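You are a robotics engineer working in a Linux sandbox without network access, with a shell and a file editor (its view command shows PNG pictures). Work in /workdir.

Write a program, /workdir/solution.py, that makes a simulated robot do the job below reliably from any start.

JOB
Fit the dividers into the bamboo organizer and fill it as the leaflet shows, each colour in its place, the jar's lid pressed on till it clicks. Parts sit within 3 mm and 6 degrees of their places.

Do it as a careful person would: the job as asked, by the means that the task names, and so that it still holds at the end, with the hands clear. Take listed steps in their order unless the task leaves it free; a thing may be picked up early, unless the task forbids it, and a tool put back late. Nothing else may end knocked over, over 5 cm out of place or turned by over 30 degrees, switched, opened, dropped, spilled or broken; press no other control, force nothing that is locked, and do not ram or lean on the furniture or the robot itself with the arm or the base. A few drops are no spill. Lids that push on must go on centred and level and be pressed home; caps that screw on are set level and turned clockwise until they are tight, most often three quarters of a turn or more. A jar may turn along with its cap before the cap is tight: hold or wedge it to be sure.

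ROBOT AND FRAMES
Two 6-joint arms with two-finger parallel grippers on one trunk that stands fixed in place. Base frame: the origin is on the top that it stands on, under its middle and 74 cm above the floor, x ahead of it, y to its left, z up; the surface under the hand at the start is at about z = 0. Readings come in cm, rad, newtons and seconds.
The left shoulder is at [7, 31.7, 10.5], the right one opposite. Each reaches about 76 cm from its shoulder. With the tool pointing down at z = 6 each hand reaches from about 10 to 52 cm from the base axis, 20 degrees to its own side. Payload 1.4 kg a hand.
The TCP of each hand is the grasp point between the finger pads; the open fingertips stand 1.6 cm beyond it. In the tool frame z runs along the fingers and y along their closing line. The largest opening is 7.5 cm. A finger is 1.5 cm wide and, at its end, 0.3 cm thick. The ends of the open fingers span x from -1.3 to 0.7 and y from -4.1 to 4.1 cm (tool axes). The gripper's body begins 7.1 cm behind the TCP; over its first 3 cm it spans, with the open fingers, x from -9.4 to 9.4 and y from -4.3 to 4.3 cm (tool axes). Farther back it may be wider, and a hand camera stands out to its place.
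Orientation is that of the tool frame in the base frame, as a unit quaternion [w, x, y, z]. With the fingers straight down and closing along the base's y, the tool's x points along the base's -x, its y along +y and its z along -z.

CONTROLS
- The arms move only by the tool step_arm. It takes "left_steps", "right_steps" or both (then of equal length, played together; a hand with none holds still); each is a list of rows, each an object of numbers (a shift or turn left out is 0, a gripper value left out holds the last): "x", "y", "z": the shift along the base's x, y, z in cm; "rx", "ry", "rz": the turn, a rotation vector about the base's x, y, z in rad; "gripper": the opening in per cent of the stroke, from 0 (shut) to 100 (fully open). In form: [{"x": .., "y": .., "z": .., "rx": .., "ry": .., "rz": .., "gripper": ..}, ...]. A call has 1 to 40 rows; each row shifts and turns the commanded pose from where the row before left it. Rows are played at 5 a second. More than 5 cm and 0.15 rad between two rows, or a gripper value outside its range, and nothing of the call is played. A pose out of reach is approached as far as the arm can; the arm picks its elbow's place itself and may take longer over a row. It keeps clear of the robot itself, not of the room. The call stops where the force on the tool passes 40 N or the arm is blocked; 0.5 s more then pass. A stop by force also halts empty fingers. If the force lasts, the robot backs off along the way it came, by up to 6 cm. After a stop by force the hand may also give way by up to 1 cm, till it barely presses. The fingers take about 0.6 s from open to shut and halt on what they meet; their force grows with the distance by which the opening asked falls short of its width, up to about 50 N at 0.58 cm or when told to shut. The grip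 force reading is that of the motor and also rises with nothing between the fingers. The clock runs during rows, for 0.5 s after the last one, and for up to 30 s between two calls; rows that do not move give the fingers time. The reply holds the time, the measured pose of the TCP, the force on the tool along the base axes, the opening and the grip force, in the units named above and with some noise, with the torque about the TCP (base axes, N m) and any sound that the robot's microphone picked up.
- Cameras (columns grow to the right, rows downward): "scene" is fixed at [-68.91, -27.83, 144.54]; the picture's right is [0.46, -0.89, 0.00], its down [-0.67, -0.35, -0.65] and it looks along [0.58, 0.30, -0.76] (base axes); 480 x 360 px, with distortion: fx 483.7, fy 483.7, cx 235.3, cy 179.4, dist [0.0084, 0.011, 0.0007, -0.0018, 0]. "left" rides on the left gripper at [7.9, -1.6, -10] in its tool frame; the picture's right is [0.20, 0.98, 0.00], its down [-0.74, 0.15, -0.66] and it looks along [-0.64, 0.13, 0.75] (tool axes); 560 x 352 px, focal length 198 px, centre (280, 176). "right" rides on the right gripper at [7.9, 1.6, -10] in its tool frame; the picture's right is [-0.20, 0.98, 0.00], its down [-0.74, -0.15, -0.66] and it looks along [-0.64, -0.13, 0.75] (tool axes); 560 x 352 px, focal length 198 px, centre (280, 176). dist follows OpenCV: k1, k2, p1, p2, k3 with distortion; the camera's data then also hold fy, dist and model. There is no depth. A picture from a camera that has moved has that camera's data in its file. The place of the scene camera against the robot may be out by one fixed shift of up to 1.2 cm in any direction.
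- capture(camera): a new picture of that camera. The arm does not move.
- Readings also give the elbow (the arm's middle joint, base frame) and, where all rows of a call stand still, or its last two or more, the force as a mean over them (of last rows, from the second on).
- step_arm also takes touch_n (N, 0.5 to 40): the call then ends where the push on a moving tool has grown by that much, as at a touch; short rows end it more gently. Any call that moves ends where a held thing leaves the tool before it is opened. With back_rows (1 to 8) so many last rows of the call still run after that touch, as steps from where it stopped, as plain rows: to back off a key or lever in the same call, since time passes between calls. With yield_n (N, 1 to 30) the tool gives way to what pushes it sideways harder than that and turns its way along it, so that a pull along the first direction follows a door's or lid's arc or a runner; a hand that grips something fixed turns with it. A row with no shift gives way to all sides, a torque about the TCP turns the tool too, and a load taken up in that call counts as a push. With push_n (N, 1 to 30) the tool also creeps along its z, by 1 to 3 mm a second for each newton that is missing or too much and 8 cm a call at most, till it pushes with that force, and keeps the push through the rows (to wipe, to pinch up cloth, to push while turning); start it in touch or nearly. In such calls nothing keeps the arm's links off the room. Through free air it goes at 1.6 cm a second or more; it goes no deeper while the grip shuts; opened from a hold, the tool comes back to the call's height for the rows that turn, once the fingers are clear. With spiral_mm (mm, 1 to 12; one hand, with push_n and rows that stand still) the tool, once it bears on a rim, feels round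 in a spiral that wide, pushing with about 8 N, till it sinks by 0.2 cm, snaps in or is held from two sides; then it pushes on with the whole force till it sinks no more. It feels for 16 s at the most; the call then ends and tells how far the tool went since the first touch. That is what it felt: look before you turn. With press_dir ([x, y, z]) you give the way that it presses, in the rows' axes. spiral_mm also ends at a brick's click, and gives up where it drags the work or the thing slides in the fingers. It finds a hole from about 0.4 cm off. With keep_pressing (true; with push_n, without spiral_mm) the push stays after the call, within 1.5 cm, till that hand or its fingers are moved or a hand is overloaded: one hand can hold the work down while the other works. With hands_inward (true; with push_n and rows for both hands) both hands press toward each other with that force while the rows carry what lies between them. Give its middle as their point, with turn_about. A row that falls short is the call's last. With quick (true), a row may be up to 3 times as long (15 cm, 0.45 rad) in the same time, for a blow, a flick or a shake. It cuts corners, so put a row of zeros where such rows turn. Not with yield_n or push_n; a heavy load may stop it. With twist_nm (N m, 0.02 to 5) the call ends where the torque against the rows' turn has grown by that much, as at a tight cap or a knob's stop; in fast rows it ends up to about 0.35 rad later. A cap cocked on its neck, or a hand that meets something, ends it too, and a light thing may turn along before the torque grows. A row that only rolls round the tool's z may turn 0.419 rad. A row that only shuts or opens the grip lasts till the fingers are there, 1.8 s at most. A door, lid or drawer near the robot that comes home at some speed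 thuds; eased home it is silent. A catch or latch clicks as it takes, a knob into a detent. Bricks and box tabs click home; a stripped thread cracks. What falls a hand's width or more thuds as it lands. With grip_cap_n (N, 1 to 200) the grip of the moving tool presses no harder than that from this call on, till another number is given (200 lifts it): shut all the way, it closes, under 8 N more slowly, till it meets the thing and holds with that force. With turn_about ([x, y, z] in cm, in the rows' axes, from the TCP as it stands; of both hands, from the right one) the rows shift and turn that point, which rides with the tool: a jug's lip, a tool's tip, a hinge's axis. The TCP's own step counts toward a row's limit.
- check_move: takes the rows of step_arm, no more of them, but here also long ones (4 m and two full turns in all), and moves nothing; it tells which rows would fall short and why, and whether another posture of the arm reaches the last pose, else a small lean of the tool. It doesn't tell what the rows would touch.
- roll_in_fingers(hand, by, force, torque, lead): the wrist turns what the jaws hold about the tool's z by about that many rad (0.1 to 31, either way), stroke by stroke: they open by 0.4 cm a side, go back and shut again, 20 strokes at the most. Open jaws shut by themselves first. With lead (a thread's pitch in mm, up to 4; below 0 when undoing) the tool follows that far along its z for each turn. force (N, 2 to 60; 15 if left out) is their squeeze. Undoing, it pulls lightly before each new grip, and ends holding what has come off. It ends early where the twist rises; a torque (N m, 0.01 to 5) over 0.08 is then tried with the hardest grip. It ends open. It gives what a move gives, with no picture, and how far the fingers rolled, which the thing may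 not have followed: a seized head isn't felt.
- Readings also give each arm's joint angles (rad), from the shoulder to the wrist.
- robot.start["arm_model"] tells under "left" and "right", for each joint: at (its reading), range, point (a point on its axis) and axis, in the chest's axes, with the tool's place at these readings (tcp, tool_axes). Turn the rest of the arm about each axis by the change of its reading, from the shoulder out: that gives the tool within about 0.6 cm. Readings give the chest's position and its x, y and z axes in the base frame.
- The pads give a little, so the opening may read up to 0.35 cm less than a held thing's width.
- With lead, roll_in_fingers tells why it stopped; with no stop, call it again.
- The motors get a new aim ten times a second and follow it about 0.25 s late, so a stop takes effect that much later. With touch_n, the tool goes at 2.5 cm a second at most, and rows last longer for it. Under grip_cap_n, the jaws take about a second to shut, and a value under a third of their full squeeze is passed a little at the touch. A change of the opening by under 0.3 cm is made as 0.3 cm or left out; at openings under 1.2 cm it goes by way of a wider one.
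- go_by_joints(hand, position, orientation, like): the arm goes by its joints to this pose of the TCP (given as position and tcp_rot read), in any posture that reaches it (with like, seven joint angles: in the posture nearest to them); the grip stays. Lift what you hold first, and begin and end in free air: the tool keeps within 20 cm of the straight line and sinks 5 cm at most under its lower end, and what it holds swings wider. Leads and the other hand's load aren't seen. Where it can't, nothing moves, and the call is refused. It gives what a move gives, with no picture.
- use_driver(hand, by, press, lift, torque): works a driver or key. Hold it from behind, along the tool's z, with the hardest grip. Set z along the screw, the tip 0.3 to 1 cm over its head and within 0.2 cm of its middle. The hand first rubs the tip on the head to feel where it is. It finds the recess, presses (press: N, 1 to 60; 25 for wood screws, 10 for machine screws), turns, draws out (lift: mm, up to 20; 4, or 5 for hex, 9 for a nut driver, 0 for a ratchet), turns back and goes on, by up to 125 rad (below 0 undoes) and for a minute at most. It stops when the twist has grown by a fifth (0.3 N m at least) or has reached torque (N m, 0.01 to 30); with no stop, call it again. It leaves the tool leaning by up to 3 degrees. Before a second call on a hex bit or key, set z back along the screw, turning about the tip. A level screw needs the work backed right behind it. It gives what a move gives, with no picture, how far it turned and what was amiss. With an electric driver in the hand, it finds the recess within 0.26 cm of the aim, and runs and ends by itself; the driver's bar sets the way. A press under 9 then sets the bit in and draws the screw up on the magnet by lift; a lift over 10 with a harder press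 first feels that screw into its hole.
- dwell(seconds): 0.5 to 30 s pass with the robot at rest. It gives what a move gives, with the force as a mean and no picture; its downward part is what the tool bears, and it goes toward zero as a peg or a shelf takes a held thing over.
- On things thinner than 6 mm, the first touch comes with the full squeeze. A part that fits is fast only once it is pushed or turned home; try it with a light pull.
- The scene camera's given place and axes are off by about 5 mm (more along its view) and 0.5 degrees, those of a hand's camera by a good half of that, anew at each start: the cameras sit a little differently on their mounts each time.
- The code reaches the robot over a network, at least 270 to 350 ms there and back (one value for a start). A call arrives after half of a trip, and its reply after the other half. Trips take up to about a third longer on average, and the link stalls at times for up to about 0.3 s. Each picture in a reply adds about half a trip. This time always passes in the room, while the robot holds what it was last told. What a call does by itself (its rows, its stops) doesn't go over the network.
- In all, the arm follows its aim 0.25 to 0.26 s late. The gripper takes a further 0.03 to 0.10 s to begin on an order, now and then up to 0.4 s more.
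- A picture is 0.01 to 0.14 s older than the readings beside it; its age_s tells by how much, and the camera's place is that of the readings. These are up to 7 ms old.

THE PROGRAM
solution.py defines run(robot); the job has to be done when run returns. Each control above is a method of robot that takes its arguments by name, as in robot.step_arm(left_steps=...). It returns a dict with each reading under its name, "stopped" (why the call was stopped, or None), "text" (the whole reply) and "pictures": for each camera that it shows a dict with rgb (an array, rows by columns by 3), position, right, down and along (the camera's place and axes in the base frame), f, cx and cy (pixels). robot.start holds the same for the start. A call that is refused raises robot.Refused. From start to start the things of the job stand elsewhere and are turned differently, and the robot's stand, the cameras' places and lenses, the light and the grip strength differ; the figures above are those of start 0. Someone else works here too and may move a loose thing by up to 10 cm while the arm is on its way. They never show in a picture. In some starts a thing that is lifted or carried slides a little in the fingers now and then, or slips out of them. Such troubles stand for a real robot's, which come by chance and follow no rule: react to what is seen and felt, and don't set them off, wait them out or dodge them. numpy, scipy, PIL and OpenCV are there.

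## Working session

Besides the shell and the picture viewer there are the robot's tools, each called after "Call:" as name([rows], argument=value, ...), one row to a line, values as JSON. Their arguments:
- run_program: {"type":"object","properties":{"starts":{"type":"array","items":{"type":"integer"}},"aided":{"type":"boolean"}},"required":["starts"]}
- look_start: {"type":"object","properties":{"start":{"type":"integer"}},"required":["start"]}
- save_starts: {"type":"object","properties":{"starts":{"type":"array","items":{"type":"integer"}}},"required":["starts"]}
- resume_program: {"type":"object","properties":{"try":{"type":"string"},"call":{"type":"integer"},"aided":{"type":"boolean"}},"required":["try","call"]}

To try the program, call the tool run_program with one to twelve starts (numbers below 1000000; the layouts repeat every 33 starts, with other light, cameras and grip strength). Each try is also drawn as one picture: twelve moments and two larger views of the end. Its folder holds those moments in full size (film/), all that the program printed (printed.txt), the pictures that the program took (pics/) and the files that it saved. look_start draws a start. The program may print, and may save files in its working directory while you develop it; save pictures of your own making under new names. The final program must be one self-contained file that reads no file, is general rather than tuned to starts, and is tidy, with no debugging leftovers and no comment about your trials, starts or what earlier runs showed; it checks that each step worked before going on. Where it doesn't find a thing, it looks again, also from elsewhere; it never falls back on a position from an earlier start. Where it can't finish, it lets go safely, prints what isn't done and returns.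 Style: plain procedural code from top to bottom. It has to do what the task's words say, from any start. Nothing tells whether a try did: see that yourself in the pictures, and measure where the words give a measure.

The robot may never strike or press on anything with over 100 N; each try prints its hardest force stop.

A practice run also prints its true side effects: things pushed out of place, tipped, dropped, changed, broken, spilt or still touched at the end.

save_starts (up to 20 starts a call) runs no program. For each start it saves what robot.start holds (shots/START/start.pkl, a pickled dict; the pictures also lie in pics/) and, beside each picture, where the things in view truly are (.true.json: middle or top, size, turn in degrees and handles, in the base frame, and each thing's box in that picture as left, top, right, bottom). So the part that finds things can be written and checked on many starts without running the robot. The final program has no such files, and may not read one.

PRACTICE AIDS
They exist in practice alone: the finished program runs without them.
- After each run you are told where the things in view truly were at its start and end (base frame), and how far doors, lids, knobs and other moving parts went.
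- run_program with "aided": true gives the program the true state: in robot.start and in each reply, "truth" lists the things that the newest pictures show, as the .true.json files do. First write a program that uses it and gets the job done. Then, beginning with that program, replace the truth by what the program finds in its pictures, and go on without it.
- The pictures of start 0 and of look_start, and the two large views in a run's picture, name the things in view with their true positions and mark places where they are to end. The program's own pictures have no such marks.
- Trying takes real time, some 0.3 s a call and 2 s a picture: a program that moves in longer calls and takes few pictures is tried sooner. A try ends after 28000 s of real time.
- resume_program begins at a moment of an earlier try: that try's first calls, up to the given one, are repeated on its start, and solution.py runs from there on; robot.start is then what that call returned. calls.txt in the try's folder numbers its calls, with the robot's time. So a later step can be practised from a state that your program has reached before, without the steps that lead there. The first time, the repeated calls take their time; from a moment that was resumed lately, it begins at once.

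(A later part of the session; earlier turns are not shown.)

```bash
cd /workdir; cat src/g_moves.py src/h_grips.py src/i_put.py
```

```text
# ---------------------------------------------------------------- moves

STROKE = 7.5


def row_of(step):
    return dict(zip(('x', 'y', 'z', 'rx', 'ry', 'rz'), step.tolist()))


def play(aims):
    """Lead the commanded pose through these readings."""
    rows = []
    for step in map(difference, [S.aim, *aims], aims):
        count = int(max(norm(step[:3]) / 4.5, norm(step[3:]) / 0.14)) + 1
        rows += [row_of(step / count)] * count
    S.aim = aims[-1]
    for first in range(0, len(rows), 40):
        send(rows[first:first + 40])


def send(rows, **options):
    note_reply(S.robot.step_arm(left_steps=rows, **options))
    if S.reply['stopped'] or 'out of reach' in S.reply['text']:
        S.aim = S.reading
        raise Trouble(f"the arm stopped: {S.reply['stopped'] or 'out of reach'}")
    if S.held and not still_holds():
        raise Trouble(f'the {S.held} slipped out')


def still_holds():
    return S.opening > 0.4 * S.gripped_width


def eased(count):
    """Shares of a way that starts and ends gently."""
    return (1 - np.cos(np.linspace(0, np.pi, int(count) + 2)[1:])) / 2


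def reading_for(tool):
    joints, room = joints_reaching(tool)
    if np.min(room) < -0.01:
        raise Trouble('a pose is out of reach')
    return links_of(joints)[-1]


def clear_of_body(tools):
    """Ask the robot if it keeps clear of itself at these poses, with a little to spare."""
    tools = pose(*0.4 * unit([3, 22] - tools[0, :2, 3])) @ tools
    joints = joints_reaching(tools)[0]
    aims = links_of(np.vstack([np.linspace(joints_for(S.aim), joints[0], 9), joints[1:]]))[-1]
    rows = [row_of(step) for step in map(difference, aims, aims[1:])]
    return 'would meet' not in S.robot.check_move(left_steps=rows)['text']


def slide(goal, pace=1.0):
    """Move the tool straight to a pose, by about the pace in cm a row."""
    aim = reading_for(goal)
    step = difference(S.aim, aim)
    play([shifted(S.aim, share * step) for share in eased(apart(S.aim, aim) / pace)])


def travel(goal):
    """Move the tool to a pose, on a way that keeps clear of everything."""
    way = way_to(goal)
    way[0] = joints_for(S.aim)
    aims = []
    for a, b in zip(way, way[1:]):
        count = max(abs(b - a) @ [45, 35, 25, 20, 18, 8] / 3.5, abs(b - a).max() / 0.07)
        aims += [links_of(a + share * (b - a))[-1] for share in eased(count + 1)]
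    play(aims)
    if norm(difference(S.reading, S.aim)[:3]) > 0.7 and norm(S.reply['left_contact_force']) > 12:
        raise Trouble('the hand is blocked')
    S.aim = shifted(S.aim, 0.3 * difference(S.aim, S.reading))


def nudge(step):
    """Move the commanded pose on by a small shift and turn."""
    play([shifted(S.aim, share * step) for share in eased(norm(step * [1, 1, 1, 12, 12, 12]) / 0.8)])


def settle(goal, tolerance):
    """Correct the tool's pose by the readings until it is within the tolerance."""
    for _ in range(4):
        step = difference(S.reading, reading_for(goal))
        if norm(step * [1, 1, 0.6, 4, 4, 6]) < tolerance:
            return
        nudge(step)


def set_opening(opening):
    send([{'gripper': float(np.clip(100 * opening / STROKE, 0, 100))}], grip_cap_n=200)


def take_picture():
    return S.robot.capture(camera='left')['pictures']['left']


def look(*closely):
    """Take a picture and learn from it. Its view has the names of the things that were seen."""
    if S.held:
        loosen(S.held, [0.03, 0.005, 0.03, 0.001, 0.01, 0.001], relative('hand', S.held))
    view = make_view(take_picture())
    observe(view, closely)
    return view


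def around(radius, azimuth, height, tilt):
    """A tool pose given around the arm's base."""
    x, y = ARM_BASE + radius * np.array([np.cos(azimuth), np.sin(azimuth)])
    return tool_pose(x, y, height, azimuth, tilt)


def look_at(point, heading, *closely, tilt=12 * DEG):
    """Go to where the camera sees this point, about along the heading, and look."""
    headings, tilts, heights = combinations(heading + np.arange(-120, 121, 15) * DEG,
                                            np.arange(0, 49, 8) * DEG, [11, 13, 15, 17])
    tools = tool_pose(0, 0, heights, headings, tilts)
    eyes, rays = (tools @ S.mount)[:, :3, 3], tools[:, :3, :3] @ [-0.33, 0.05, 0.94]
    tools[:, :2, 3] += point[:2] - (eyes + rays * (point[2] - eyes[:, 2:]) / rays[:, 2:])[:, :2]
    costs = strain(tools) + 3 * abs(headings - heading) + 4 * abs(tilts - tilt) + 0.3 * abs(heights - 13)
    costs[clearance(tools, moving_balls(), obstacles(S.held)) < 1.5] = np.inf
    if not np.isfinite(costs.min()):
        raise Trouble('a place cannot be looked at')
    travel(tools[costs.argmin()])
    return look(*closely)


# ---------------------------------------------------------------- grips

BACK, FAR_BACK = pose(z=-3.6), pose(z=-7.0)
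TILTS = np.array([-12, 0, 8, 16, 24, 32, 40]) * DEG


def grip_at(x, y, z, heading, tilt, roll=0.0):
    """The tool's pose with the middle of its pads at this point."""
    return tool_pose(x, y, z, heading, tilt) @ pose(roll=roll) @ inverse(PADS)


def part(name, home, place, entry, width, depth):
    """Where a part belongs, how high it has to be to go in, and how it can be gripped.

    The grips are given in its frame. Those in one row differ by turns that leave it the same.
    """
    half = SHAPES[name].half
    if name in DIVIDERS:
        spots, turns = 0.6 * np.arange(-int(half[0]), int(half[0]) + 1), [0]
    elif name == 'stand':
        spots, turns = np.array([-1.7, 0, 1.7]), [0, np.pi]
    else:
        spots, turns = [0], np.arange(24) * 15 * DEG
    x, heading, tilt = combinations(spots, [0, np.pi] if name in DIVIDERS else [0], TILTS)
    turns = pose(yaw=turns)
    grips = grip_at(x, 0, 2 * half[2] - depth + 0.72 * np.cos(tilt) + 0.6 * abs(np.sin(tilt)), heading, tilt)
    return SimpleNamespace(home=home, place=place, entry=entry, width=width, turns=turns,
                           grips=turns @ grips[:, None],
                           costs=0.9 * abs(x) + np.square((tilt - 12 * DEG) / (20 * DEG)))


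PARTS = {name: part(name, *data) for name, data in {
    'first long divider': ('organizer', pose(0, -3.0, FLOOR), 4.1, 0.4, 1.7),
    'second long divider': ('organizer', pose(0, 1.4, FLOOR), 4.1, 0.4, 1.7),
    'first cross divider': ('organizer', pose(-5.8, 0, FLOOR, np.pi / 2), 4.1, 0.4, 1.7),
    'second cross divider': ('organizer', pose(-1.4, 0, FLOOR, np.pi / 2), 4.1, 0.4, 1.7),
    'short divider': ('organizer', pose(4.4, 2.4, FLOOR, np.pi / 2), 4.1, 0.4, 1.7),
    'red polish': ('organizer', pose(-8.0, -5.2, FLOOR), 4.1, 1.7, 2.8),
    'teal polish': ('organizer', pose(-3.6, -5.2, FLOOR), 4.1, 1.7, 2.8),
    'yellow polish': ('organizer', pose(-8.0, -0.8, FLOOR), 4.1, 1.7, 2.8),
    'blue polish': ('organizer', pose(-3.6, -0.8, FLOOR), 4.1, 1.7, 2.8),
    'stand': ('organizer', pose(4.4, -5.2, FLOOR), 4.1, 3.6, 1.0),
    'pink lipstick': ('stand', pose(-HOLE_PITCH, 0, HOLE_FLOOR), 2.6, 1.98, 2.6),
    'orange lipstick': ('stand', pose(0, 0, HOLE_FLOOR), 2.6, 1.98, 2.6),
    'purple lipstick': ('stand', pose(HOLE_PITCH, 0, HOLE_FLOOR), 2.6, 1.98, 2.6),
    'jar': ('organizer', pose(7.3, 4.4, FLOOR), 4.1, 5.0, 2.4),
    'lid': ('jar', pose(0, 0, 6.2), 0.8, 5.2, 1.05),
}.items()}


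def seat_of(name):
    return place_of(PARTS[name].home) @ PARTS[name].place


def wide_for(width):
    return min(width + 1.8, STROKE)


def loose_for(width):
    return max(width + 0.8, 1.3)


def effort(tools, rise):
    """The strain of reaching these poses and of those that much higher."""
    return np.maximum(strain(tools), strain(raised(tools, rise)))


def ways_to_and_from(tools, rise):
    """The poses on the way to these tool poses from behind, and on the way up from them."""
    return np.stack([tools @ BACK, tools @ pose(z=-1.5), tools, raised(tools, rise / 2), raised(tools, rise)], -3)


def cost_of_grips(tools, rise, opening, names):
    costs = np.maximum(effort(tools, rise), strain(tools @ BACK))
    return crowding(ways_to_and_from(tools, rise), costs, hand_balls(opening), names)


def cost_of_taking(name):
    item = PARTS[name]
    return cost_of_grips(place_of(name) @ item.grips, lift_for(name), wide_for(item.width), obstacles())


def cheapest_grip(name, grips, costs):
    """The cheapest grip on a part that the robot allows. Chance varies it from try to try."""
    grips, costs = grips.reshape(-1, 4, 4), costs.ravel() + S.random.uniform(0, S.tries, costs.size)
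    for _ in range(15):
        if not np.isfinite(costs.min()):
            break
        grip = grips[costs.argmin()]
        if clear_of_body(ways_to_and_from(place_of(name) @ grip, lift_for(name))):
            TRACE('grip', name, costs.min(), grip)
            return grip
        costs[apart(grip, grips) < 3.5] = np.inf
    raise Trouble(f'there is no grip for the {name}')


def choose_grip(name):
    """The grip that suits both where the part is and where it belongs."""
    item = PARTS[name]
    to_put = cost_of_grips(seat_of(name) @ item.grips, item.entry + 1.2, loose_for(item.width), obstacles(name))
    return cheapest_grip(name, item.grips, cost_of_taking(name) + (to_put.min(1) + item.costs)[:, None])


def lift_for(name):
    """How far a part is lifted straight up: out of the rack, a cell or a hole."""
    return PARTS[name].entry + 1 if S.frames[name].parent == PARTS[name].home else 2.2


def close_on(name, grip, width, force, rise):
    """Go to a thing, guided by the camera, and close the fingers on it."""
    set_opening(wide_for(width))
    far = place_of(name) @ grip @ FAR_BACK
    if np.isfinite(strain(far)) and clearance(far[None], hand_balls(S.opening), obstacles())[0] > 1:
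        travel(far)
        look(name)
        if name in S.lost:
            raise Trouble(f'the {name} is not where it was')
    expected = place_of(name)
    travel(expected @ grip @ BACK)
    for _ in range(2):
        if name not in look(name).seen or norm(difference(expected, place_of(name))[:3]) > 2:
            raise Trouble(f'the {name} is not where it was')
        settle(place_of(name) @ grip @ BACK, 0.15)
    ways = ways_to_and_from(place_of(name) @ grip, rise)
    if joints_reaching(ways)[1].min() < 0.01 or clearance(ways, hand_balls(S.opening), obstacles()).min() < 0:
        raise Trouble(f'the grip on the {name} does not suit any more')
    slide(place_of(name) @ grip, 0.7)
    look(name)
    settle(place_of(name) @ grip, 0.12)
    send([{'gripper': 0.0}] + [{}] * 4, grip_cap_n=force)
    TRACE('closed', name, S.opening, S.reply['left_gripper_force'])
    if not width - 0.9 < S.opening < width + 0.5 or S.opening < 0.08:
        set_opening(wide_for(width))
        slide(place_of('hand') @ BACK)
        raise Trouble(f'the fingers missed the {name}')
    S.held, S.gripped_width = name, S.opening


def grasp(name, grip, lift):
    """Close the fingers on a part and lift it."""
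    close_on(name, grip, PARTS[name].width, 30, lift)
    S.taken_from = S.frames[name].parent, S.frames[name].local
    # The pads centre and square the part. It keeps only its offset in their plane.
    offset = to_twist(relative(name, 'hand') @ grip) * [1, 0, 1, 0, 1, 0]
    set_frame(name, 'hand', from_twist(offset) @ inverse(grip), EXACT)
    loosen(name, [0.12, 0.01, 0.08, 0.004, 0.02, 0.003], relative('hand', name))
    slide(raised(place_of('hand'), lift), 0.5)
    look()


def let_go(width):
    """Open the fingers a little and draw them back from what they held."""
    name, S.held = S.held, None
    attach(name, None)
    send([{'gripper': 100 * loose_for(width) / STROKE}] + [{}] * 2)
    slide(place_of('hand') @ BACK, 0.6)


# ---------------------------------------------------------------- putting parts in

# A divider's stance: the depths of its leading and its other end under the rim, and its shift lengthwise.
HOVERING = np.array([-0.35, -1.75, -0.12])
# Offsets from the seat at which a part is tried, one after the other.
TRIAL_OFFSETS = pose([0, -0.1, 0.05, 0.1, -0.1, 0, -0.2], [0, -0.15, 0.15, -0.15, 0.15, -0.3, 0.3])


def tool_over_seat(name, offset):
    """The tool's pose that holds the part at this offset from its seat."""
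    return seat_of(name) @ offset @ S.turn @ relative('hand', name)


def off_seat(name):
    """The part's shift and turn away from its seat, along the seat's axes."""
    offsets = inverse(seat_of(name)) @ place_of(name) @ inverse(PARTS[name].turns)
    offset = to_twist(offsets[np.trace(offsets, axis1=1, axis2=2).argmax()])
    return offset * [1, 1, 1, 1, 1, len(PARTS[name].turns) <= 2]


def slanted(name, stances):
    """A divider's offsets from its seat in these stances."""
    leading, other, along = stances.T
    return pose(along, 0, PARTS[name].entry - (leading + other) / 2,
                pitch=(leading - other) / (2 * SHAPES[name].half[0]))


def stance_of(name):
    along, _, height, _, pitch, _ = off_seat(name)
    slant = pitch * SHAPES[name].half[0]
    return np.array([PARTS[name].entry - height + slant, PARTS[name].entry - height - slant, along])


def wiggle(rows, size):
    """Offsets that sweep to and fro: lengthwise, crosswise and about the upright axis."""
    phase = S.random.uniform(0, 100) + np.arange(rows)
    size = size * np.minimum(1, np.arange(rows)[::-1] / 2)
    return pose(size * np.sin(0.8 * phase), size * np.sin(1.13 * phase), 0, 0.08 * size * np.sin(0.61 * phase))


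def choose_turn(name):
    """Choose which way round the held part goes in."""
    item = PARTS[name]
    tools = seat_of(name) @ item.turns @ relative('hand', name)
    costs = cost_of_grips(tools, item.entry + 1.2, loose_for(item.width), obstacles(name))
    if not np.isfinite(costs.min()):
        costs = effort(tools, item.entry + 1.2) - 10 * clearance(tools, hand_balls(S.opening), obstacles(name))
    if not np.isfinite(costs.min()):
        raise Trouble(f'the {name} cannot be put in as it is held')
    S.turn = item.turns[(costs + 0.02 * apart(place_of('hand'), tools)).argmin()]


def line_up(name, offset):
    """Bring the held part to just over its way in, guided by the camera."""
    item = PARTS[name]
    start = offset @ (slanted(name, HOVERING) if name in DIVIDERS else pose(z=item.entry + 0.3))
    for height, tolerance in ((0.3, 0.2), (0, 0.1), (0, 0.07)):
        look(item.home)
        goal = tool_over_seat(name, raised(start, height))
        if S.lost & {name, item.home, 'organizer'} or apart(place_of('hand'), goal) > 4:
            raise Trouble(f'the {name} or its place has moved')
        settle(goal, tolerance)
    TRACE('over', name, off_seat(name), None)


def take_stance(name, offset, stance, rows, sweep=0.0):
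    """Lead a divider to a stance, with a sideways sweep of its other end. Gives the stance that it reaches."""
    shares = np.arange(1, rows + 1) / rows
    wave = sweep * np.sin(2 * np.pi * shares) / 2
    offsets = offset @ slanted(name, S.stance + shares[:, None] * (np.array(stance) - S.stance))
    aims = reading_for(tool_over_seat(name, offsets @ pose(y=wave, yaw=-wave / SHAPES[name].half[0])))
    play(list(pose(*S.trail) @ aims))
    S.stance = np.array(stance)
    TRACE('start', name, off_seat(name), np.r_[stance_of(name), S.reply['left_contact_force']])
    return stance_of(name)


def start_in_grooves(name, offset):
    """Lower one end of a divider into its groove, push it home and let the other follow. Tells if it did."""
    S.stance, S.trail = HOVERING, difference(S.reading, S.aim)[:3]
    for depth in (0.2, 0.33, 0.46):
        take_stance(name, offset, HOVERING + [depth, depth, 0], 1)
        S.trail[:2] = difference(S.reading, S.aim)[:2]
    if not (take_stance(name, offset, (0.6, -0.8, -0.1), 4)[0] > 0.28
            and take_stance(name, offset, (0.65, -0.6, 0.25), 3)[0] > 0.3
            and take_stance(name, offset, (0.8, 0.45, 0.45), 10, 0.15)[1] > -0.08
            and take_stance(name, offset, (1.15, 0.95, 0.4), 8, 0.3)[1] > 0.3):
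        return False
    # The organizer has slid along with the divider.
    loosen_on_table('organizer', 0.2, 0.01)
    hold_to(name, 'organizer', PARTS[name].place @ pose(0.05, 0, off_seat(name)[2]), [0.1, 0.1, 9, 9, 9, 0.01])
    return True


def push():
    return S.reply['left_contact_force'][2]


def lower(name, offset, bottom):
    """Lower the part with a light push, wiggling it where it catches. Tells if it got down."""
    aim = height = lowest = off_seat(name)[2]
    stalls, free = 0, np.clip(push(), -1, 1)
    while stalls < 5:
        tight = stalls > 0 or name in DIVIDERS[2:] and 1.7 < height < 2.9
        before, aim = aim, max(aim - (0.3 if tight else 0.55), height - (0.45 if stalls % 2 else 0.75), bottom - 0.3)
        rows, size = (10, 0.1 + 0.07 * stalls) if tight else (3, 0)
        offsets = offset @ pose(z=np.linspace(before, aim, rows + 1)[1:]) @ wiggle(rows, size)
        play(list(reading_for(tool_over_seat(name, offsets))))
        height = off_seat(name)[2]
        TRACE('lower', name, np.array([aim, height, stalls]), np.array(S.reply['left_contact_force']))
        if height < bottom + (0.25 if push() - free > 4 else 0.15):
            return True
        stalls = stalls + 1 if push() - free > 4 or height > lowest - 0.12 else 0
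        lowest = min(lowest, height)
    return False


def press_down(name, limit, lowest):
    """Press the held part down until it snaps, pushes back this hard or has got this low."""
    free = np.clip(push(), -1, 1)
    for _ in range(14):
        play([raised(S.aim, -0.07), raised(S.aim, -0.14)])
        TRACE('press', '', off_seat(name)[:3], np.array(S.reply['left_contact_force']))
        snapped = 'snap' in S.reply['text'] or 'click' in S.reply['text']
        if snapped or push() - free > limit or off_seat(name)[2] < lowest:
            break
    if push() - free > 6:
        play([raised(S.aim, (push() - free - 3) / 40)])
    return snapped


def touch_down(name):
    """Set the held part, which hangs just over its seat, down in the middle of it."""
    for again in range(3):
        if again:
            nudge(np.array([0, 0, 0.45, 0, 0, 0]))
        look(PARTS[name].home)
        settle(tool_over_seat(name, pose(z=0.9 if name == 'lid' else 0.45)), 0.08)
        if name == 'lid':
            S.snapped = press_down(name, 34, -0.3)
            return
        press_down(name, 3, 0.1)
        if norm(off_seat(name)[:2]) < 0.13:
            return


def leave_in_place(name):
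    item, offset = PARTS[name], off_seat(name) * [1, 1, 0, 0, 0, 0]
    let_go(item.width)
    set_frame(name, item.home, item.place @ from_twist(offset * (name not in DIVIDERS)), np.repeat([0.15, 0.02], 3))
    loosen_on_table('organizer', 0.1, 0.01)


def goes_in(name, offset):
    """Try the held part at this offset from its seat. If it catches, lift it out again."""
    item = PARTS[name]
    line_up(name, offset)
    if name in DIVIDERS:
        inside = start_in_grooves(name, offset) and lower(name, np.eye(4), 0)
    else:
        inside = lower(name, offset, 1.1 if name == 'lid' else 0.7)
    if not inside:
        TRACE('caught', name, off_seat(name), None)
        slide(raised(place_of('hand'), item.entry + 1.3 - off_seat(name)[2]), 0.4)
        allow_for_moving(name)
        loosen_on_table('organizer', 0.2, 0.02)
    return inside


def put_in(name):
    """Put the held part onto its seat and let go of it."""
    choose_turn(name)
    travel(tool_over_seat(name, pose(z=PARTS[name].entry + 1.2)))
    if not any(goes_in(name, offset) for offset in TRIAL_OFFSETS):
        raise Trouble(f'the {name} does not go in')
    if name not in DIVIDERS:
        touch_down(name)
    leave_in_place(name)


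def centre(name):
    """Grip a part that stands in its cell, and set it down in the middle."""
    item = PARTS[name]
    costs = cost_of_grips(place_of(name) @ item.grips, 0.4, wide_for(item.width), obstacles()) + item.costs[:, None]
    grasp(name, cheapest_grip(name, item.grips, costs), 0.5)
    S.turn = item.turns[apart(place_of(name), seat_of(name) @ item.turns).argmin()]
    if len(item.turns) > 2:
        S.turn = pose(yaw=yaw_of(inverse(seat_of(name)) @ place_of(name)))
    touch_down(name)
    leave_in_place(name)
```

```bash
cd /workdir; cat src/j_drag.py src/y_survey.py src/z_run.py
```

```text
# ---------------------------------------------------------------- sliding the organizer and the rack

def about_base(radius, azimuth, turn):
    """Poses on the table around the arm's base. At turn 0 their x points at the base."""
    return pose(*ARM_BASE, yaw=azimuth) @ pose(radius, yaw=np.pi + turn)


def polar(T):
    """The radius, azimuth and turn that about_base takes for this pose."""
    out = T[:2, 3] - ARM_BASE
    azimuth = np.arctan2(out[1], out[0])
    return norm(out), azimuth, wrap(yaw_of(T) - azimuth - np.pi)


def outline_of(name):
    """Points round a thing and what rides with it, a little over the table."""
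    corners = corners_of(riding_with(name))[:, :2]
    hull = corners[ConvexHull(corners).vertices]
    points = np.vstack([np.linspace(a, b, int(norm(b - a) / 1.5) + 1, endpoint=False)
                        for a, b in zip(hull, np.roll(hull, 1, 0))])
    return np.c_[points, np.full(len(points), 1.35)]


def room_on_table(name, places, names):
    """The gap that a thing keeps to these others at each pose, or -1 where the table may end."""
    balls = np.pad(outline_of(name), ((0, 0), (0, 1)))
    gaps = np.full(len(places), -1.0)
    supported = np.flatnonzero((places[:, :2, 3] @ S.table[:, :2].T + S.table[:, 2]).max(1) < 1)
    for some in np.array_split(supported, len(supported) // 5000 + 1):
        gaps[some] = clearance(places[some], balls, names, 1.0)
    return gaps


def known_table():
    """The edges of the part of the table that is known, since things stand on it."""
    feet = [carry(place_of(name), SHAPES[name].corners) for name in S.known + ['trunk', 'arm base']]
    return ConvexHull(np.vstack(feet)[:, :2]).equations


def wall_grips():
    """Grips on the organizer's four walls, with their costs."""
    side, along, turn, tilt = combinations(range(4), [-0.7, -0.35, 0, 0.35, 0.7], [0, np.pi], TILTS[1::2])
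    out, half = np.where(side % 2, 10.5, 7.7), np.where(side % 2, 7.2, 10)
    grips = pose(yaw=side * np.pi / 2) @ grip_at(along * half, out, RIM - 1.4, turn, tilt)
    return grips, 3 * abs(along) + 2 * tilt


def clamp_grips():
    """Grips that clamp two neighbouring dividers, and with them the rack, with their costs."""
    pairs = np.array([(-5.1, 5.1), (-1.7, 7.5), (1.7, 7.5), (5.1, 10.3)])
    pair, along, turn, tilt, roll = combinations(range(4), [-0.8, -0.4, 0, 0.4, 0.8, 0.95], [0, np.pi],
                                                 np.array([10, 25, 36, 44, 50, 56]) * DEG, [-0.15, 0, 0.15])
    x, y = along * pairs[pair, 1] * np.cos(turn - np.pi), pairs[pair, 0]
    costs = 0.3 * np.hypot(x, y) + 3 * tilt + 40 * abs(roll) + 4 * (along > 0.9)
    return grip_at(x, y, 3.2 + 0.7 * tilt, turn, tilt, roll), costs


def effort_for(name, places, rise, costs, names=()):
    """The least cost of gripping a part at each of these places, if its grips cost this much."""
    usable = np.flatnonzero(np.isfinite(costs))
    usable = usable[::1 + len(usable) // 50]
    tools = places[:, None, None] @ PARTS[name].grips[usable, ::1 if name == 'stand' else 3]
    efforts = effort(tools, rise)
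    if names:
        efforts = crowding(tools[..., None, :, :], efforts, HAND_BALLS + [0, 0, 0, 0.4], names)
    return (efforts.min(2) + costs[usable]).min(1, initial=25)


def cost_of_filling(places):
    """How badly each pose of the organizer suits the arm for filling it."""
    radius, azimuth, turn = polar(place_of('rack'))
    rack, total = about_base(min(radius, 56), azimuth, np.pi * (abs(turn) > 2)), 0
    for name in DIVIDERS[::2] + ['stand', 'red polish', 'jar']:
        costs = PARTS[name].costs
        if name in DIVIDERS:
            costs = costs + effort(rack @ S.frames[name].local @ PARTS[name].grips[:, 0], 2.5)
        total += 6 * effort_for(name, places @ PARTS[name].place, 5.5, costs)
    return total


def cost_of_emptying(places):
    """How badly each pose of the rack suits the arm for taking out the dividers."""
    costs = []
    for name in riding_with('rack')[1:]:
        # The hand can only take a divider from the end of the rack that faces the arm.
        facing = PARTS[name].grips[:, 0, 0, 0] * (np.cos(polar(place_of('rack'))[2]) + 0.4) > 0
        costs.append(effort_for(name, places @ S.frames[name].local, 2.5,
                                np.where(facing, PARTS[name].costs, np.inf)))
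    return 20 * (np.max(costs, 0) - 1.6).clip(0)


def outside_organizer(places, points):
    """How far each set of points stays outside the organizer at each of its poses."""
    local = carry(inverse(places), points.reshape(-1, 3))[..., :2]
    return (abs(local) - SHAPES['organizer'].half[:2]).max(-1).reshape(len(places), len(points), -1).min(-1)


def cost_to_rack(places):
    """What it costs to serve the rack with the organizer at each of these poses."""
    rack = place_of('rack')
    radius, aside, turn = combinations([46, 50, 53, 56, 59], np.arange(-16, 17, 4) * DEG, [-0.35, 0, 0.35])
    goals = about_base(radius, polar(rack)[1] + aside, turn)
    others = [name for name in obstacles('rack') if name not in riding_with('organizer')]
    goals = np.array([rack, *goals[room_on_table('rack', goals, others) > 0.6]])
    costs = cost_of_emptying(goals) + apart(rack, goals) + 8 * (np.arange(len(goals)) > 0)
    overlap = (1.2 - outside_organizer(places, carry(goals, outline_of('rack')[::3]))).clip(0)
    total = (costs + 15 * overlap).min(1)
    grips, grip_costs = clamp_grips()
    grip_costs = grip_costs + cost_of_grips(rack @ grips, 0.3, wide_for(3.7), others)
    if costs[0] > 30 and np.isfinite(grip_costs.min()):
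        # The hand camera has to pass beside the organizer while the rack is drawn in.
        cameras = carry(rack @ grips[np.isfinite(grip_costs)], HAND_BALLS[10:11, :3])
        lanes = cameras + np.linspace(0, 9, 4)[:, None] * unit(np.r_[ARM_BASE - rack[:2, 3], 0])
        overlap = (3.2 - outside_organizer(places, lanes)).clip(0) * (cameras[:, 0, 2] < RIM + 3)
        total += (grip_costs[np.isfinite(grip_costs)] + 15 * overlap).min(1)
    return total


def way_on_table(name, cost_by_turn, cost_by_place=None):
    """Poses along a free way on which a thing slides to where it costs least, and the gain.

    The first cost is the same all round the arm's base, and the second may depend on the place.
    """
    radius, azimuth, turn = polar(place_of(name))
    steps = np.array([np.arange(-18, 9), np.arange(-26, 27), np.arange(-20, 21)], object)
    size = [len(step) for step in steps]
    cells = np.array(combinations(*steps)).T
    states = [radius, azimuth, turn] + cells * [1.25, 1.25 / max(radius, 45), 0.1]
    places, start = about_base(*states.T), np.flatnonzero(~cells.any(1))[0]
    gaps = room_on_table(name, places, obstacles(name))
    free = (gaps > min(0.25, gaps[start] - 0.2)) & (states[:, 0] > 24) & (gaps != -1)
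    free[start] = True
    weights = 1 + 12 * np.exp(-gaps / 0.3)
    ends, lengths = [], []
    for move in np.array(combinations(*[[-1, 0, 1]] * 3)).T[:13]:
        a = np.flatnonzero(free & ((cells + move >= cells[0]) & (cells + move <= cells[-1])).all(1))
        b = a + move @ [size[1] * size[2], size[2], 1]
        ends.append(np.array([a, b])[:, free[b]])
        lengths.append(norm(move) * (weights[a] + weights[b])[free[b]] / 2)
    graph = csr_matrix((np.hstack(lengths), np.hstack(ends)), shape=(len(cells),) * 2)
    total, before = dijkstra(graph, directed=False, indices=start, return_predecessors=True)
    by_turn = cost_by_turn(places.reshape(*size, 4, 4)[:, 26].reshape(-1, 4, 4))
    total += np.broadcast_to(by_turn.reshape(size[0], 1, -1), size).ravel() + weights
    some = np.r_[start, np.argsort(total)[:min(np.isfinite(total).sum(), 9000):3]]
    total = total[some] + (cost_by_place(places[some]) if cost_by_place else 0)
    way = [some[total.argmin()]]
    while way[-1] != start:
        way.append(before[way[-1]])
    way = np.repeat(states[way[::-1]], 2, 0)
    for _ in range(4):
        way[1:-1] = (way[:-2] + 2 * way[1:-1] + way[2:]) / 4
    return about_base(*way.T), total[0] - total.min()


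def best_handle(name, way, grips, costs, width):
    """The grip that takes a thing farthest along a way, and the part of the way that it covers."""
    costs = costs + cost_of_grips(way[0] @ grips, 0.3, wide_for(width), obstacles())
    grips, costs = grips[np.isfinite(costs)], costs[np.isfinite(costs)]
    reached = np.zeros(len(grips), int)
    for k in range(1, len(way)):
        going = np.flatnonzero(reached == k - 1)
        tools = way[k] @ grips[going]
        fine = np.isfinite(strain(tools) + strain(tools @ BACK))
        if k % 2 and fine.any():
            fine[fine] = clearance(tools[fine], hand_balls(loose_for(width)), obstacles(name)) > 0.4
        reached[going[fine]] = k
    if not reached.any():
        raise Trouble(f'there is no grip for sliding the {name}')
    best = np.argmax(reached + 15 * (reached == len(way) - 1) - costs - 1e3 * (reached == 0))
    TRACE('handle', name, (reached[best], len(way) - 1, costs[best]), grips[best])
    return grips[best], way[:reached[best] + 1]


def drag(name, *costs_of):
    """Slide the organizer by a wall, or the rack by two dividers, to where it costs least."""
    (grips, costs), width, force = (wall_grips(), 1.0, 30) if name == 'organizer' else (clamp_grips(), 3.7, 8)
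    for _ in range(6):
        way, gain = way_on_table(name, *costs_of)
        TRACE('way', name, gain, way)
        if gain < 8:
            return
        grip, way = best_handle(name, way, grips, costs, width)
        close_on(name, grip, width, force, 0.3)
        attach(name, 'hand')
        held, first = relative('hand', name), to_twist(inverse(way[0]) @ place_of(name))
        fading = np.linspace(1, 0, len(way))
        play([reading_for(raised(place @ from_twist(share * first) @ held, 0.15))
              for place, share in zip(way, fading)] + [reading_for(way[-1] @ held)])
        let_go(width)
        place = place_of(name)
        set_frame(name, None, pose(*place[:2, 3], 0, yaw_of(place)), EXACT)
        loosen_on_table(name, 0.7, 0.08)
        look()


def arrange():
    """Slide the organizer and the rack to where the arm can work at both."""
    drag('organizer', cost_of_filling, cost_to_rack)
    drag('rack', cost_of_emptying)


def make_way_for(name):
    """Slide the organizer to where this part, as it can be taken, can also be put in."""
    item = PARTS[name]
    seat = inverse(place_of('organizer')) @ seat_of(name)
    costs = cost_of_taking(name).min(1) + item.costs
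    around_it = obstacles('organizer')
    drag('organizer', lambda places: 3 * effort_for(name, places @ seat, item.entry + 1.5, costs),
         lambda places: 3 * effort_for(name, places @ seat, item.entry + 1.5, costs, around_it))


# ---------------------------------------------------------------- the survey

# Poses for looking round: radius and azimuth about the arm's base, height and tilt.
NEAR_LOOKS = [(27, 25, 17, 22), (27, -10, 17, 22), (23, -20, 15, 6), (27, -45, 17, 22), (23, -50, 15, 6),
              (22, -80, 15, 6), (16, -70, 14.5, 0), (16, -25, 14.5, 0), (23, 10, 15, 6)]
FAR_LOOKS = [(42, 12, 15, 30), (44, -14, 15, 34), (38, -35, 15, 22), (36, -58, 15, 22), (30, -78, 15, 15)]


def go_and_look_from(radius, azimuth, height, tilt):
    travel(around(radius, azimuth * DEG, height, tilt * DEG))
    return take_picture()


def missing():
    return [name for name in LOOSE_THINGS if name not in S.known or name in S.lost]


def survey():
    """Look over the table and find everything on it."""
    pictures = [go_and_look_from(*place) for place in NEAR_LOOKS]
    S.table_colour = colour_of_table(pictures)
    views = [make_view(pictures[k]) for k in (2, 8, 1, 0, 3, 4, 5, 7, 6)]
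    for view in views[:3]:
        fit_fingers(view)
    for view in views[:5]:
        observe(view, sought=['organizer'])
    for place in FAR_LOOKS:
        if 'organizer' not in S.known:
            views.insert(0, make_view(go_and_look_from(*place)))
            observe(views[0], sought=['organizer'])
    if 'organizer' not in S.known:
        raise Trouble('the organizer was not found')
    find_leaflet(views[:-2])
    turn_organizer_right(views[:4])
    for view in views:
        observe(view)
    note_reply(S.reply)
    radius, azimuth, _ = polar(place_of('organizer'))
    closer = [look_at(about_base(radius, azimuth + aside, 0)[:3, 3] + [0, 0, 3], azimuth + aside, tilt=28 * DEG)
              for aside in (8 * DEG, -8 * DEG)]
    turn_organizer_right(closer)
    if 'leaflet' in S.known:
        radius, azimuth, _ = polar(place_of('leaflet'))
        closer.append(look_at(about_base(min(radius - 6, 50), azimuth, 0)[:3, 3], azimuth, tilt=28 * DEG))
    find_leaflet(closer + views[:-2])
    for view in closer:
        observe(view)
    for place in FAR_LOOKS:
        if missing():
            observe(make_view(go_and_look_from(*place)))
    S.table = known_table()


# ---------------------------------------------------------------- the job

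def search_for(name):
    """Look for a lost thing round its last place, and then all over the table."""
    radius, azimuth, _ = polar(place_of(name))
    spots = [(radius, azimuth, 0), (radius - 7, azimuth + 6 / radius, -0.5), (radius - 7, azimuth - 6 / radius, 0.5),
             (radius + 7, azimuth, 0)] + [(r + 6, a * DEG, 0) for r, a, _, _ in NEAR_LOOKS + FAR_LOOKS]
    for radius, azimuth, aside in spots:
        if name in S.known and name not in S.lost:
            return
        try:
            look_at(about_base(radius, azimuth, 0)[:3, 3], azimuth + aside, name)
        except Trouble:
            continue
    raise Trouble(f'the {name} was not found')


def error_of(name):
    """How far a part is from its seat: sideways, and up or down at its worst corner."""
    offset = off_seat(name)
    return norm(offset[:2]), abs(offset[2]) + abs(offset[3:5]) @ SHAPES[name].half[1::-1]


def inspect(name):
    """Look at a part in its place until the camera has measured it."""
    seat = seat_of(name)
    azimuth = polar(seat)[1]
    if name in DIVIDERS:
        headings = sorted(azimuth + wrap(yaw_of(seat) + np.array([-2.2, -0.9, 0.9, 2.2]) - azimuth),
                          key=lambda heading: abs(heading - azimuth))[:3]
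    elif name in look(name).seen and error_of(name)[0] < 0.13:
        return
    else:
        headings = azimuth + np.array([0, 0.8, -0.8])
    for heading in headings:
        if name in look_at(seat[:3, 3] + [0, 0, 3], heading, name).seen:
            return
    S.lost.add(name)


def sits_well(name):
    aside, height = error_of(name)
    TRACE('sits', name, off_seat(name), name in S.lost)
    return name not in S.lost and aside < 0.22 and height < 0.35


def recover():
    """After a trouble, see what the fingers hold and take the hand clear."""
    name, S.held = S.held, None
    send([{}] * 3)
    if name and still_holds():
        S.held = name
    elif name:
        set_frame(name, *S.taken_from, EXACT)
        allow_for_moving(name)
        S.lost.add(name)
        TRACE('dropped', name, place_of('hand')[:3, 3], None)
        set_opening(wide_for(S.gripped_width))
    look()


def pick_up(name):
    try:
        grip = choose_grip(name)
    except Trouble:
        make_way_for(name)
        grip = choose_grip(name)
    grasp(name, grip, lift_for(name))


def see_to(name):
    """Get a part into its place, trying again when something goes wrong. Tells if it is there."""
    item = PARTS[name]
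    for S.tries in range(4):
        try:
            for needed in ('organizer', item.home, S.frames[name].parent, name):
                if needed not in (None, 'hand', S.held):
                    search_for(needed)
            if name not in DIVIDERS + ['lid'] and S.frames[name].parent == item.home and error_of(name)[1] < 0.35:
                centre(name)
            else:
                if not S.held:
                    pick_up(name)
                put_in(name)
            inspect(name)
            if sits_well(name):
                return True
        except Trouble as trouble:
            TRACE('trouble', name, trouble, None)
            recover()
            if 'not found' in str(trouble):
                break
    return False


def prepare():
    """Find everything, and bring the organizer and the rack within reach."""
    survey()
    TRACE('snap', 'survey', missing(), None)
    for S.tries in range(4):
        try:
            search_for('organizer')
            search_for('rack')
            arrange()
            TRACE('snap', 'arranged', None, None)
            return
        except Trouble as trouble:
            TRACE('trouble', 'arrange', trouble, None)
            recover()


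def run(robot):
    S.robot = robot
    start_estimates(robot.start)
    to_do = list(PARTS)
    try:
        prepare()
        while to_do and see_to(to_do[0]):
            TRACE('snap', to_do[0], True, None)
            to_do.pop(0)
        travel(around(27, 0, 17, 0.4))
    except (Trouble, robot.Refused) as trouble:
        TRACE('trouble', 'run', trouble, None)
        print(f'Stopped: {trouble}.')
    print('Not done: ' + ', '.join(to_do) + '.' if to_do else 'All parts are in place.')
```

```bash
cd /workdir; cat tools/devrun.py tools/full_dev.py tools/x_ins.py tools/x_ins2.py tools/x_sum.py; cat build.py; cat tools/ed.py
```

```text
"""dev harness: counts calls, logs to log.txt, stores snapshots"""
import sys,pickle,os,time,traceback,copy; sys.path.insert(0,'/workdir'); sys.path.insert(0,'/workdir/tools')
os.environ['OMP_NUM_THREADS']='1'
import main as M
from main import *
np.set_printoptions(precision=2,suppress=True,linewidth=200)
D=SimpleNamespace(n=0,looks=0,truth=None,t0=time.time())
def log(*a):
    with open('log.txt','a') as f: print('%4d'%D.n,*a,file=f)
def snapshot():
    return {k:v for k,v in vars(S).items() if k not in('robot','reply')}|{'reply':{k:v for k,v in S.reply.items() if k!='pictures'},'calls':D.n,'looks':D.looks}
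def save(tag): pickle.dump(snapshot(),open(f'snap_{tag}.pkl','wb')); log('SNAP',tag)
def restore(path):
    d=pickle.load(open(path,'rb')); D.n=d.pop('calls'); D.looks=d.pop('looks'); vars(S).update(d)
class Wrap:
    def __init__(s,r): s.r=r; s.start=r.start; s.Refused=r.Refused
    def step_arm(s,**k):
        D.n+=1; r=s.r.step_arm(**k)
        if r['stopped']: log('STOP',r['stopped'])
        if 'heard' in r['text']: log('SOUND',r.get('heard'))
        return r
    def check_move(s,**k):
        D.n+=1; r=s.r.check_move(**k)
        if 'every row' not in r['text']: log('check',r['text'][:90])
        return r
    def capture(s,**k):
        D.n+=1; r=s.r.capture(**k); D.truth=r.get('truth'); D.looks+=1
        if D.truth: watch(D.truth)
        if k['camera']=='left':
            d=snapshot(); d['covariance']=d['covariance']; p=dict(r['pictures']['left'])
            pickle.dump((d,p,D.truth),open('look_%04d.pkl'%D.n,'wb'))
        return r
def pol(T):
    o=T[:2,3]-ARM_BASE; az=np.arctan2(o[1],o[0]); return 'r%.0f az%.0f h%.0f'%(norm(o),az/DEG,wrap(yaw_of(T)+np.pi-az)/DEG)
def tilt(G): return np.arctan2(G[:2,2]@-G[:2,0],-G[2,2]*norm(G[:2,0]))/DEG
def trace(k,name,a,b):
    if k=='grip': log('grip',name,'cost %.1f'%a,b[:3,3],'tilt %.0f'%tilt(b))
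    elif k=='handle': log('handle',name,np.array(a),b[:3,3],'tilt %.0f'%tilt(b))
    elif k=='way': log('way',name,a,pol(b[0]),'->',pol(b[-1]))
    elif k in('over','start'): log(k,name,deg(a),b)
    elif k=='snap': log('RESULT',name,a); save(name.replace(' ','_'))
    elif k=='flip': log('flip',np.array(name))
    elif k in SHAPES or k=='fingers': pass
    elif k=='follow':
        if a and a.share<0.6: log('weak',name,'%.2f len %d'%(a.share,a.length))
    elif k=='found':
        if a[:3,3].any(): log('FOUND',name,a[:3,3],'->',place_of(name)[:3,3])
    elif k=='sits': log('SITS',name,deg(a),'LOST' if b else '')
    elif k=='trouble': log('TROUBLE',name,a,'at',[f.name for f in traceback.extract_tb(a.__traceback__)][1:])
    else: log(k,name,a,b)
M.TRACE=trace
def begin(robot,snap=None):
    S.robot=Wrap(robot)
    if snap: restore(snap)
    else: start_estimates(robot.start)
def deg(t): return np.r_[t[:3],t[3:]/DEG]
def status(name):
    log('  off',deg(off_seat(name)),'lag',difference(S.aim,S.reading)[:3],'F',np.array(S.reply['left_contact_force']),'op %.2f'%S.opening,'inhand',deg(to_twist(inverse(D.grip)@relative(name,'hand'))) if S.held else '')
def begin_at(robot,run,call,closely=()):
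    """resume right after the capture of a look"""
    d,p,tr=pickle.load(open(f'/workdir/runs/{run}/look_{call:04d}.pkl','rb')); D.n=d.pop('calls'); D.looks=d.pop('looks'); vars(S).update(d)
    S.robot=SimpleNamespace(capture=lambda camera:{'pictures':{'left':p}}); look(*closely); S.robot=Wrap(robot)

NAMES={'organizer':'bamboo organizer','stand':'lipstick stand','jar':'cotton swab jar','lid':'jar lid'}
def true_name(n): return NAMES.get(n) or (' '.join(n.split()[-2:]).replace('polish','nail polish'))
D.seen={}; D.hand=None
def watch(truth):
    """log true disturbances: things that moved on the table, parts that slid in the fingers"""
    for t in truth:
        n=t['name']
        if 'divider' in n or 'centre' not in t: continue
        c=np.array(t['centre']); old=D.seen.get(n); D.seen[n]=(c,t['tilt'])
        mine=[k for k in SHAPES if true_name(k)==n]
        if old and not(mine and S.frames[mine[0]].parent) and (norm(c-old[0])>0.7 or abs(t['tilt']-old[1])>10): log('TRUE moved',n,old[0],'->',c,'tilt',t['tilt'])
    if S.held in PARTS and S.frames[S.held].parent=='hand':
        n=S.held; c=(place_of(n)@pose(z=SHAPES[n].half[2]))[:3,3]; ts=[t for t in truth if t['name']==true_name(n)]
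        if ts:
            t=min(ts,key=lambda t:norm(t['centre']-c)); e=t['centre']-c; et=t['tilt']-np.arccos(min(1,place_of(n)[2,2]))/DEG
            if abs(e[2])>0.35 or abs(et)>4: log('TRUE inhand',n,e,'tilt',t['tilt'],'(%.0f)'%et,'op',S.opening)
import sys; sys.path.insert(0,'/workdir/tools')
from devrun import *
def run(robot):
    try: M.run(Wrap(robot)); save('end')
    except Exception: log('CRASH',traceback.format_exc()); print('CRASH')
    log('time',time.time()-D.t0)
import sys; sys.path.insert(0,'/workdir/tools')
from devrun import *
def trials(robot,run,call,name,errs):
    begin_at(robot,run,call,['organizer']); P=PARTS[name]; true=P.place.copy()
    for e in errs:
        P.place=true
        try:
            settle(tool_over_seat(name,slanted(name,HOVERING)),0.3); look('organizer'); look('organizer')
            T=[t for t in D.truth if t['name']==true_name(name)]; o=[t for t in D.truth if 'organizer' in t['name']][0]
            c=(place_of(name)@pose(z=2))[:3,3]; t=min(T,key=lambda t:norm(t['centre']-c))
            log('TRIAL',e,'org',o['centre'],o['yaw'] if 'yaw' in o else '', 'tilt',t['tilt'],'inhand',deg(to_twist(relative('hand',name)))[[0,2,4]])
            off=pose(e[0],e[1],0,e[2]*DEG); settle(tool_over_seat(name,off@slanted(name,HOVERING)),0.07)
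            n=D.n; ok=start_in_grooves(name,off)
            st=stance_of(name)
            log('OUTCOME',e,ok,D.n-n,st)
            slide(raised(place_of('hand'),5.6-off_seat(name)[2]),0.5); allow_for_moving(name); loosen_on_table('organizer',.2,.02); P.place=true; look('organizer')
        except Trouble as t: log('TROUBLE',t); break
import sys; sys.path.insert(0,'/workdir/tools')
from devrun import *
def true_ends(name,fresh=True):
    if fresh: S.robot.capture(camera='left')
    T=[t for t in D.truth if t['name']==true_name(name)]; o=[t for t in D.truth if 'organizer' in t['name']][0]
    c=(place_of(name)@pose(z=2))[:3,3]; t=min(T,key=lambda t:norm(t['centre']-c))
    seat=pose(*o['centre'][:2],0,o['yaw']*DEG)@PARTS[name].place
    m=carry(inverse(seat),np.array(t['centre']))[0]; yaw=wrap(2*(t['yaw']*DEG-yaw_of(seat)))/2
    return 'c %s yaw %.0f tilt %d ft %s org %s %d'%(m-[0,0,2],yaw/DEG,t['tilt'],np.array(t['foot_top_z']),o['centre'][:2],o['yaw'])
def trials(robot,run,call,name,errs):
    begin_at(robot,run,call,['organizer']); M.TRACE=lambda *a:None
    for e in errs:
        off=pose(e[0],e[1],0,e[2]*DEG); line_up(name,off); log('TRIAL',e); log('   ',deg(off_seat(name)),true_ends(name))
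        S.stance,S.trail=HOVERING,difference(S.reading,S.aim)[:3]
        for st,rows,sw in (((0.6,-0.8,-0.12),6,0),((0.65,-0.6,0.25),3,0),((0.8,0.45,0.45),10,.15),((1.15,0.95,0.4),8,.3)):
            r=take_stance(name,off,st,rows,sw); log('   ',deg(off_seat(name)),true_ends(name),np.array(S.reply['left_contact_force']))
        slide(raised(place_of('hand'),5.6-off_seat(name)[2]),0.5); allow_for_moving(name); loosen_on_table('organizer',.2,.02)
import sys,re,glob
for f in glob.glob(f'/workdir/runs/{int(sys.argv[1]):03d}_start*/log.txt'):
    rows=[]
    for l in open(f):
        if ' start ' in l:
            a,b=[[float(x) for x in g.split()] for g in re.findall(r'\[(.*?)\]',l)]; rows.append((b[0],b[1],b[2],a[1],b[5]))
        if 'TRIAL' in l: tl=re.search(r'tilt \d+',l)[0]
        if 'OUTCOME' in l:
            print(re.search(r'\(.*\) \w+',l)[0].replace(' ',''),tl,' | '.join('%.2f %.2f %.2f y%.2f F%.0f'%r for r in rows[2:]).replace('0.','.')); rows=[]
        if 'TROUBLE' in l: print(l)
import glob,sys
src=''.join(open(f).read() for f in sorted(glob.glob('/workdir/src/*.py')))
open('/workdir/main.py','w').write(src)
def sub(p,old,new,count=1):
    p='/workdir/src/'+p; s=open(p).read(); assert s.count(old)>=1,('NOT FOUND',old[:60]); assert count!=1 or s.count(old)==1,('MANY',old[:60]); open(p,'w').write(s.replace(old,new))
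def fn(p,name,new):
    """replace a top-level function"""
    import re
    p='/workdir/src/'+p; s=open(p).read(); m=re.search(r'^def %s\(.*?(?=^\S|\Z)'%name,s[:],re.S|re.M)
    a=s.index('def %s('%name); b=re.search(r'\n\n\n(?=\S)',s[a:]); b=a+b.start()+1 if b else len(s)
    open(p,'w').write(s[:a]+new.strip('\n')+'\n'+s[b:] if new.strip() else s[:a]+s[b+2:])
```

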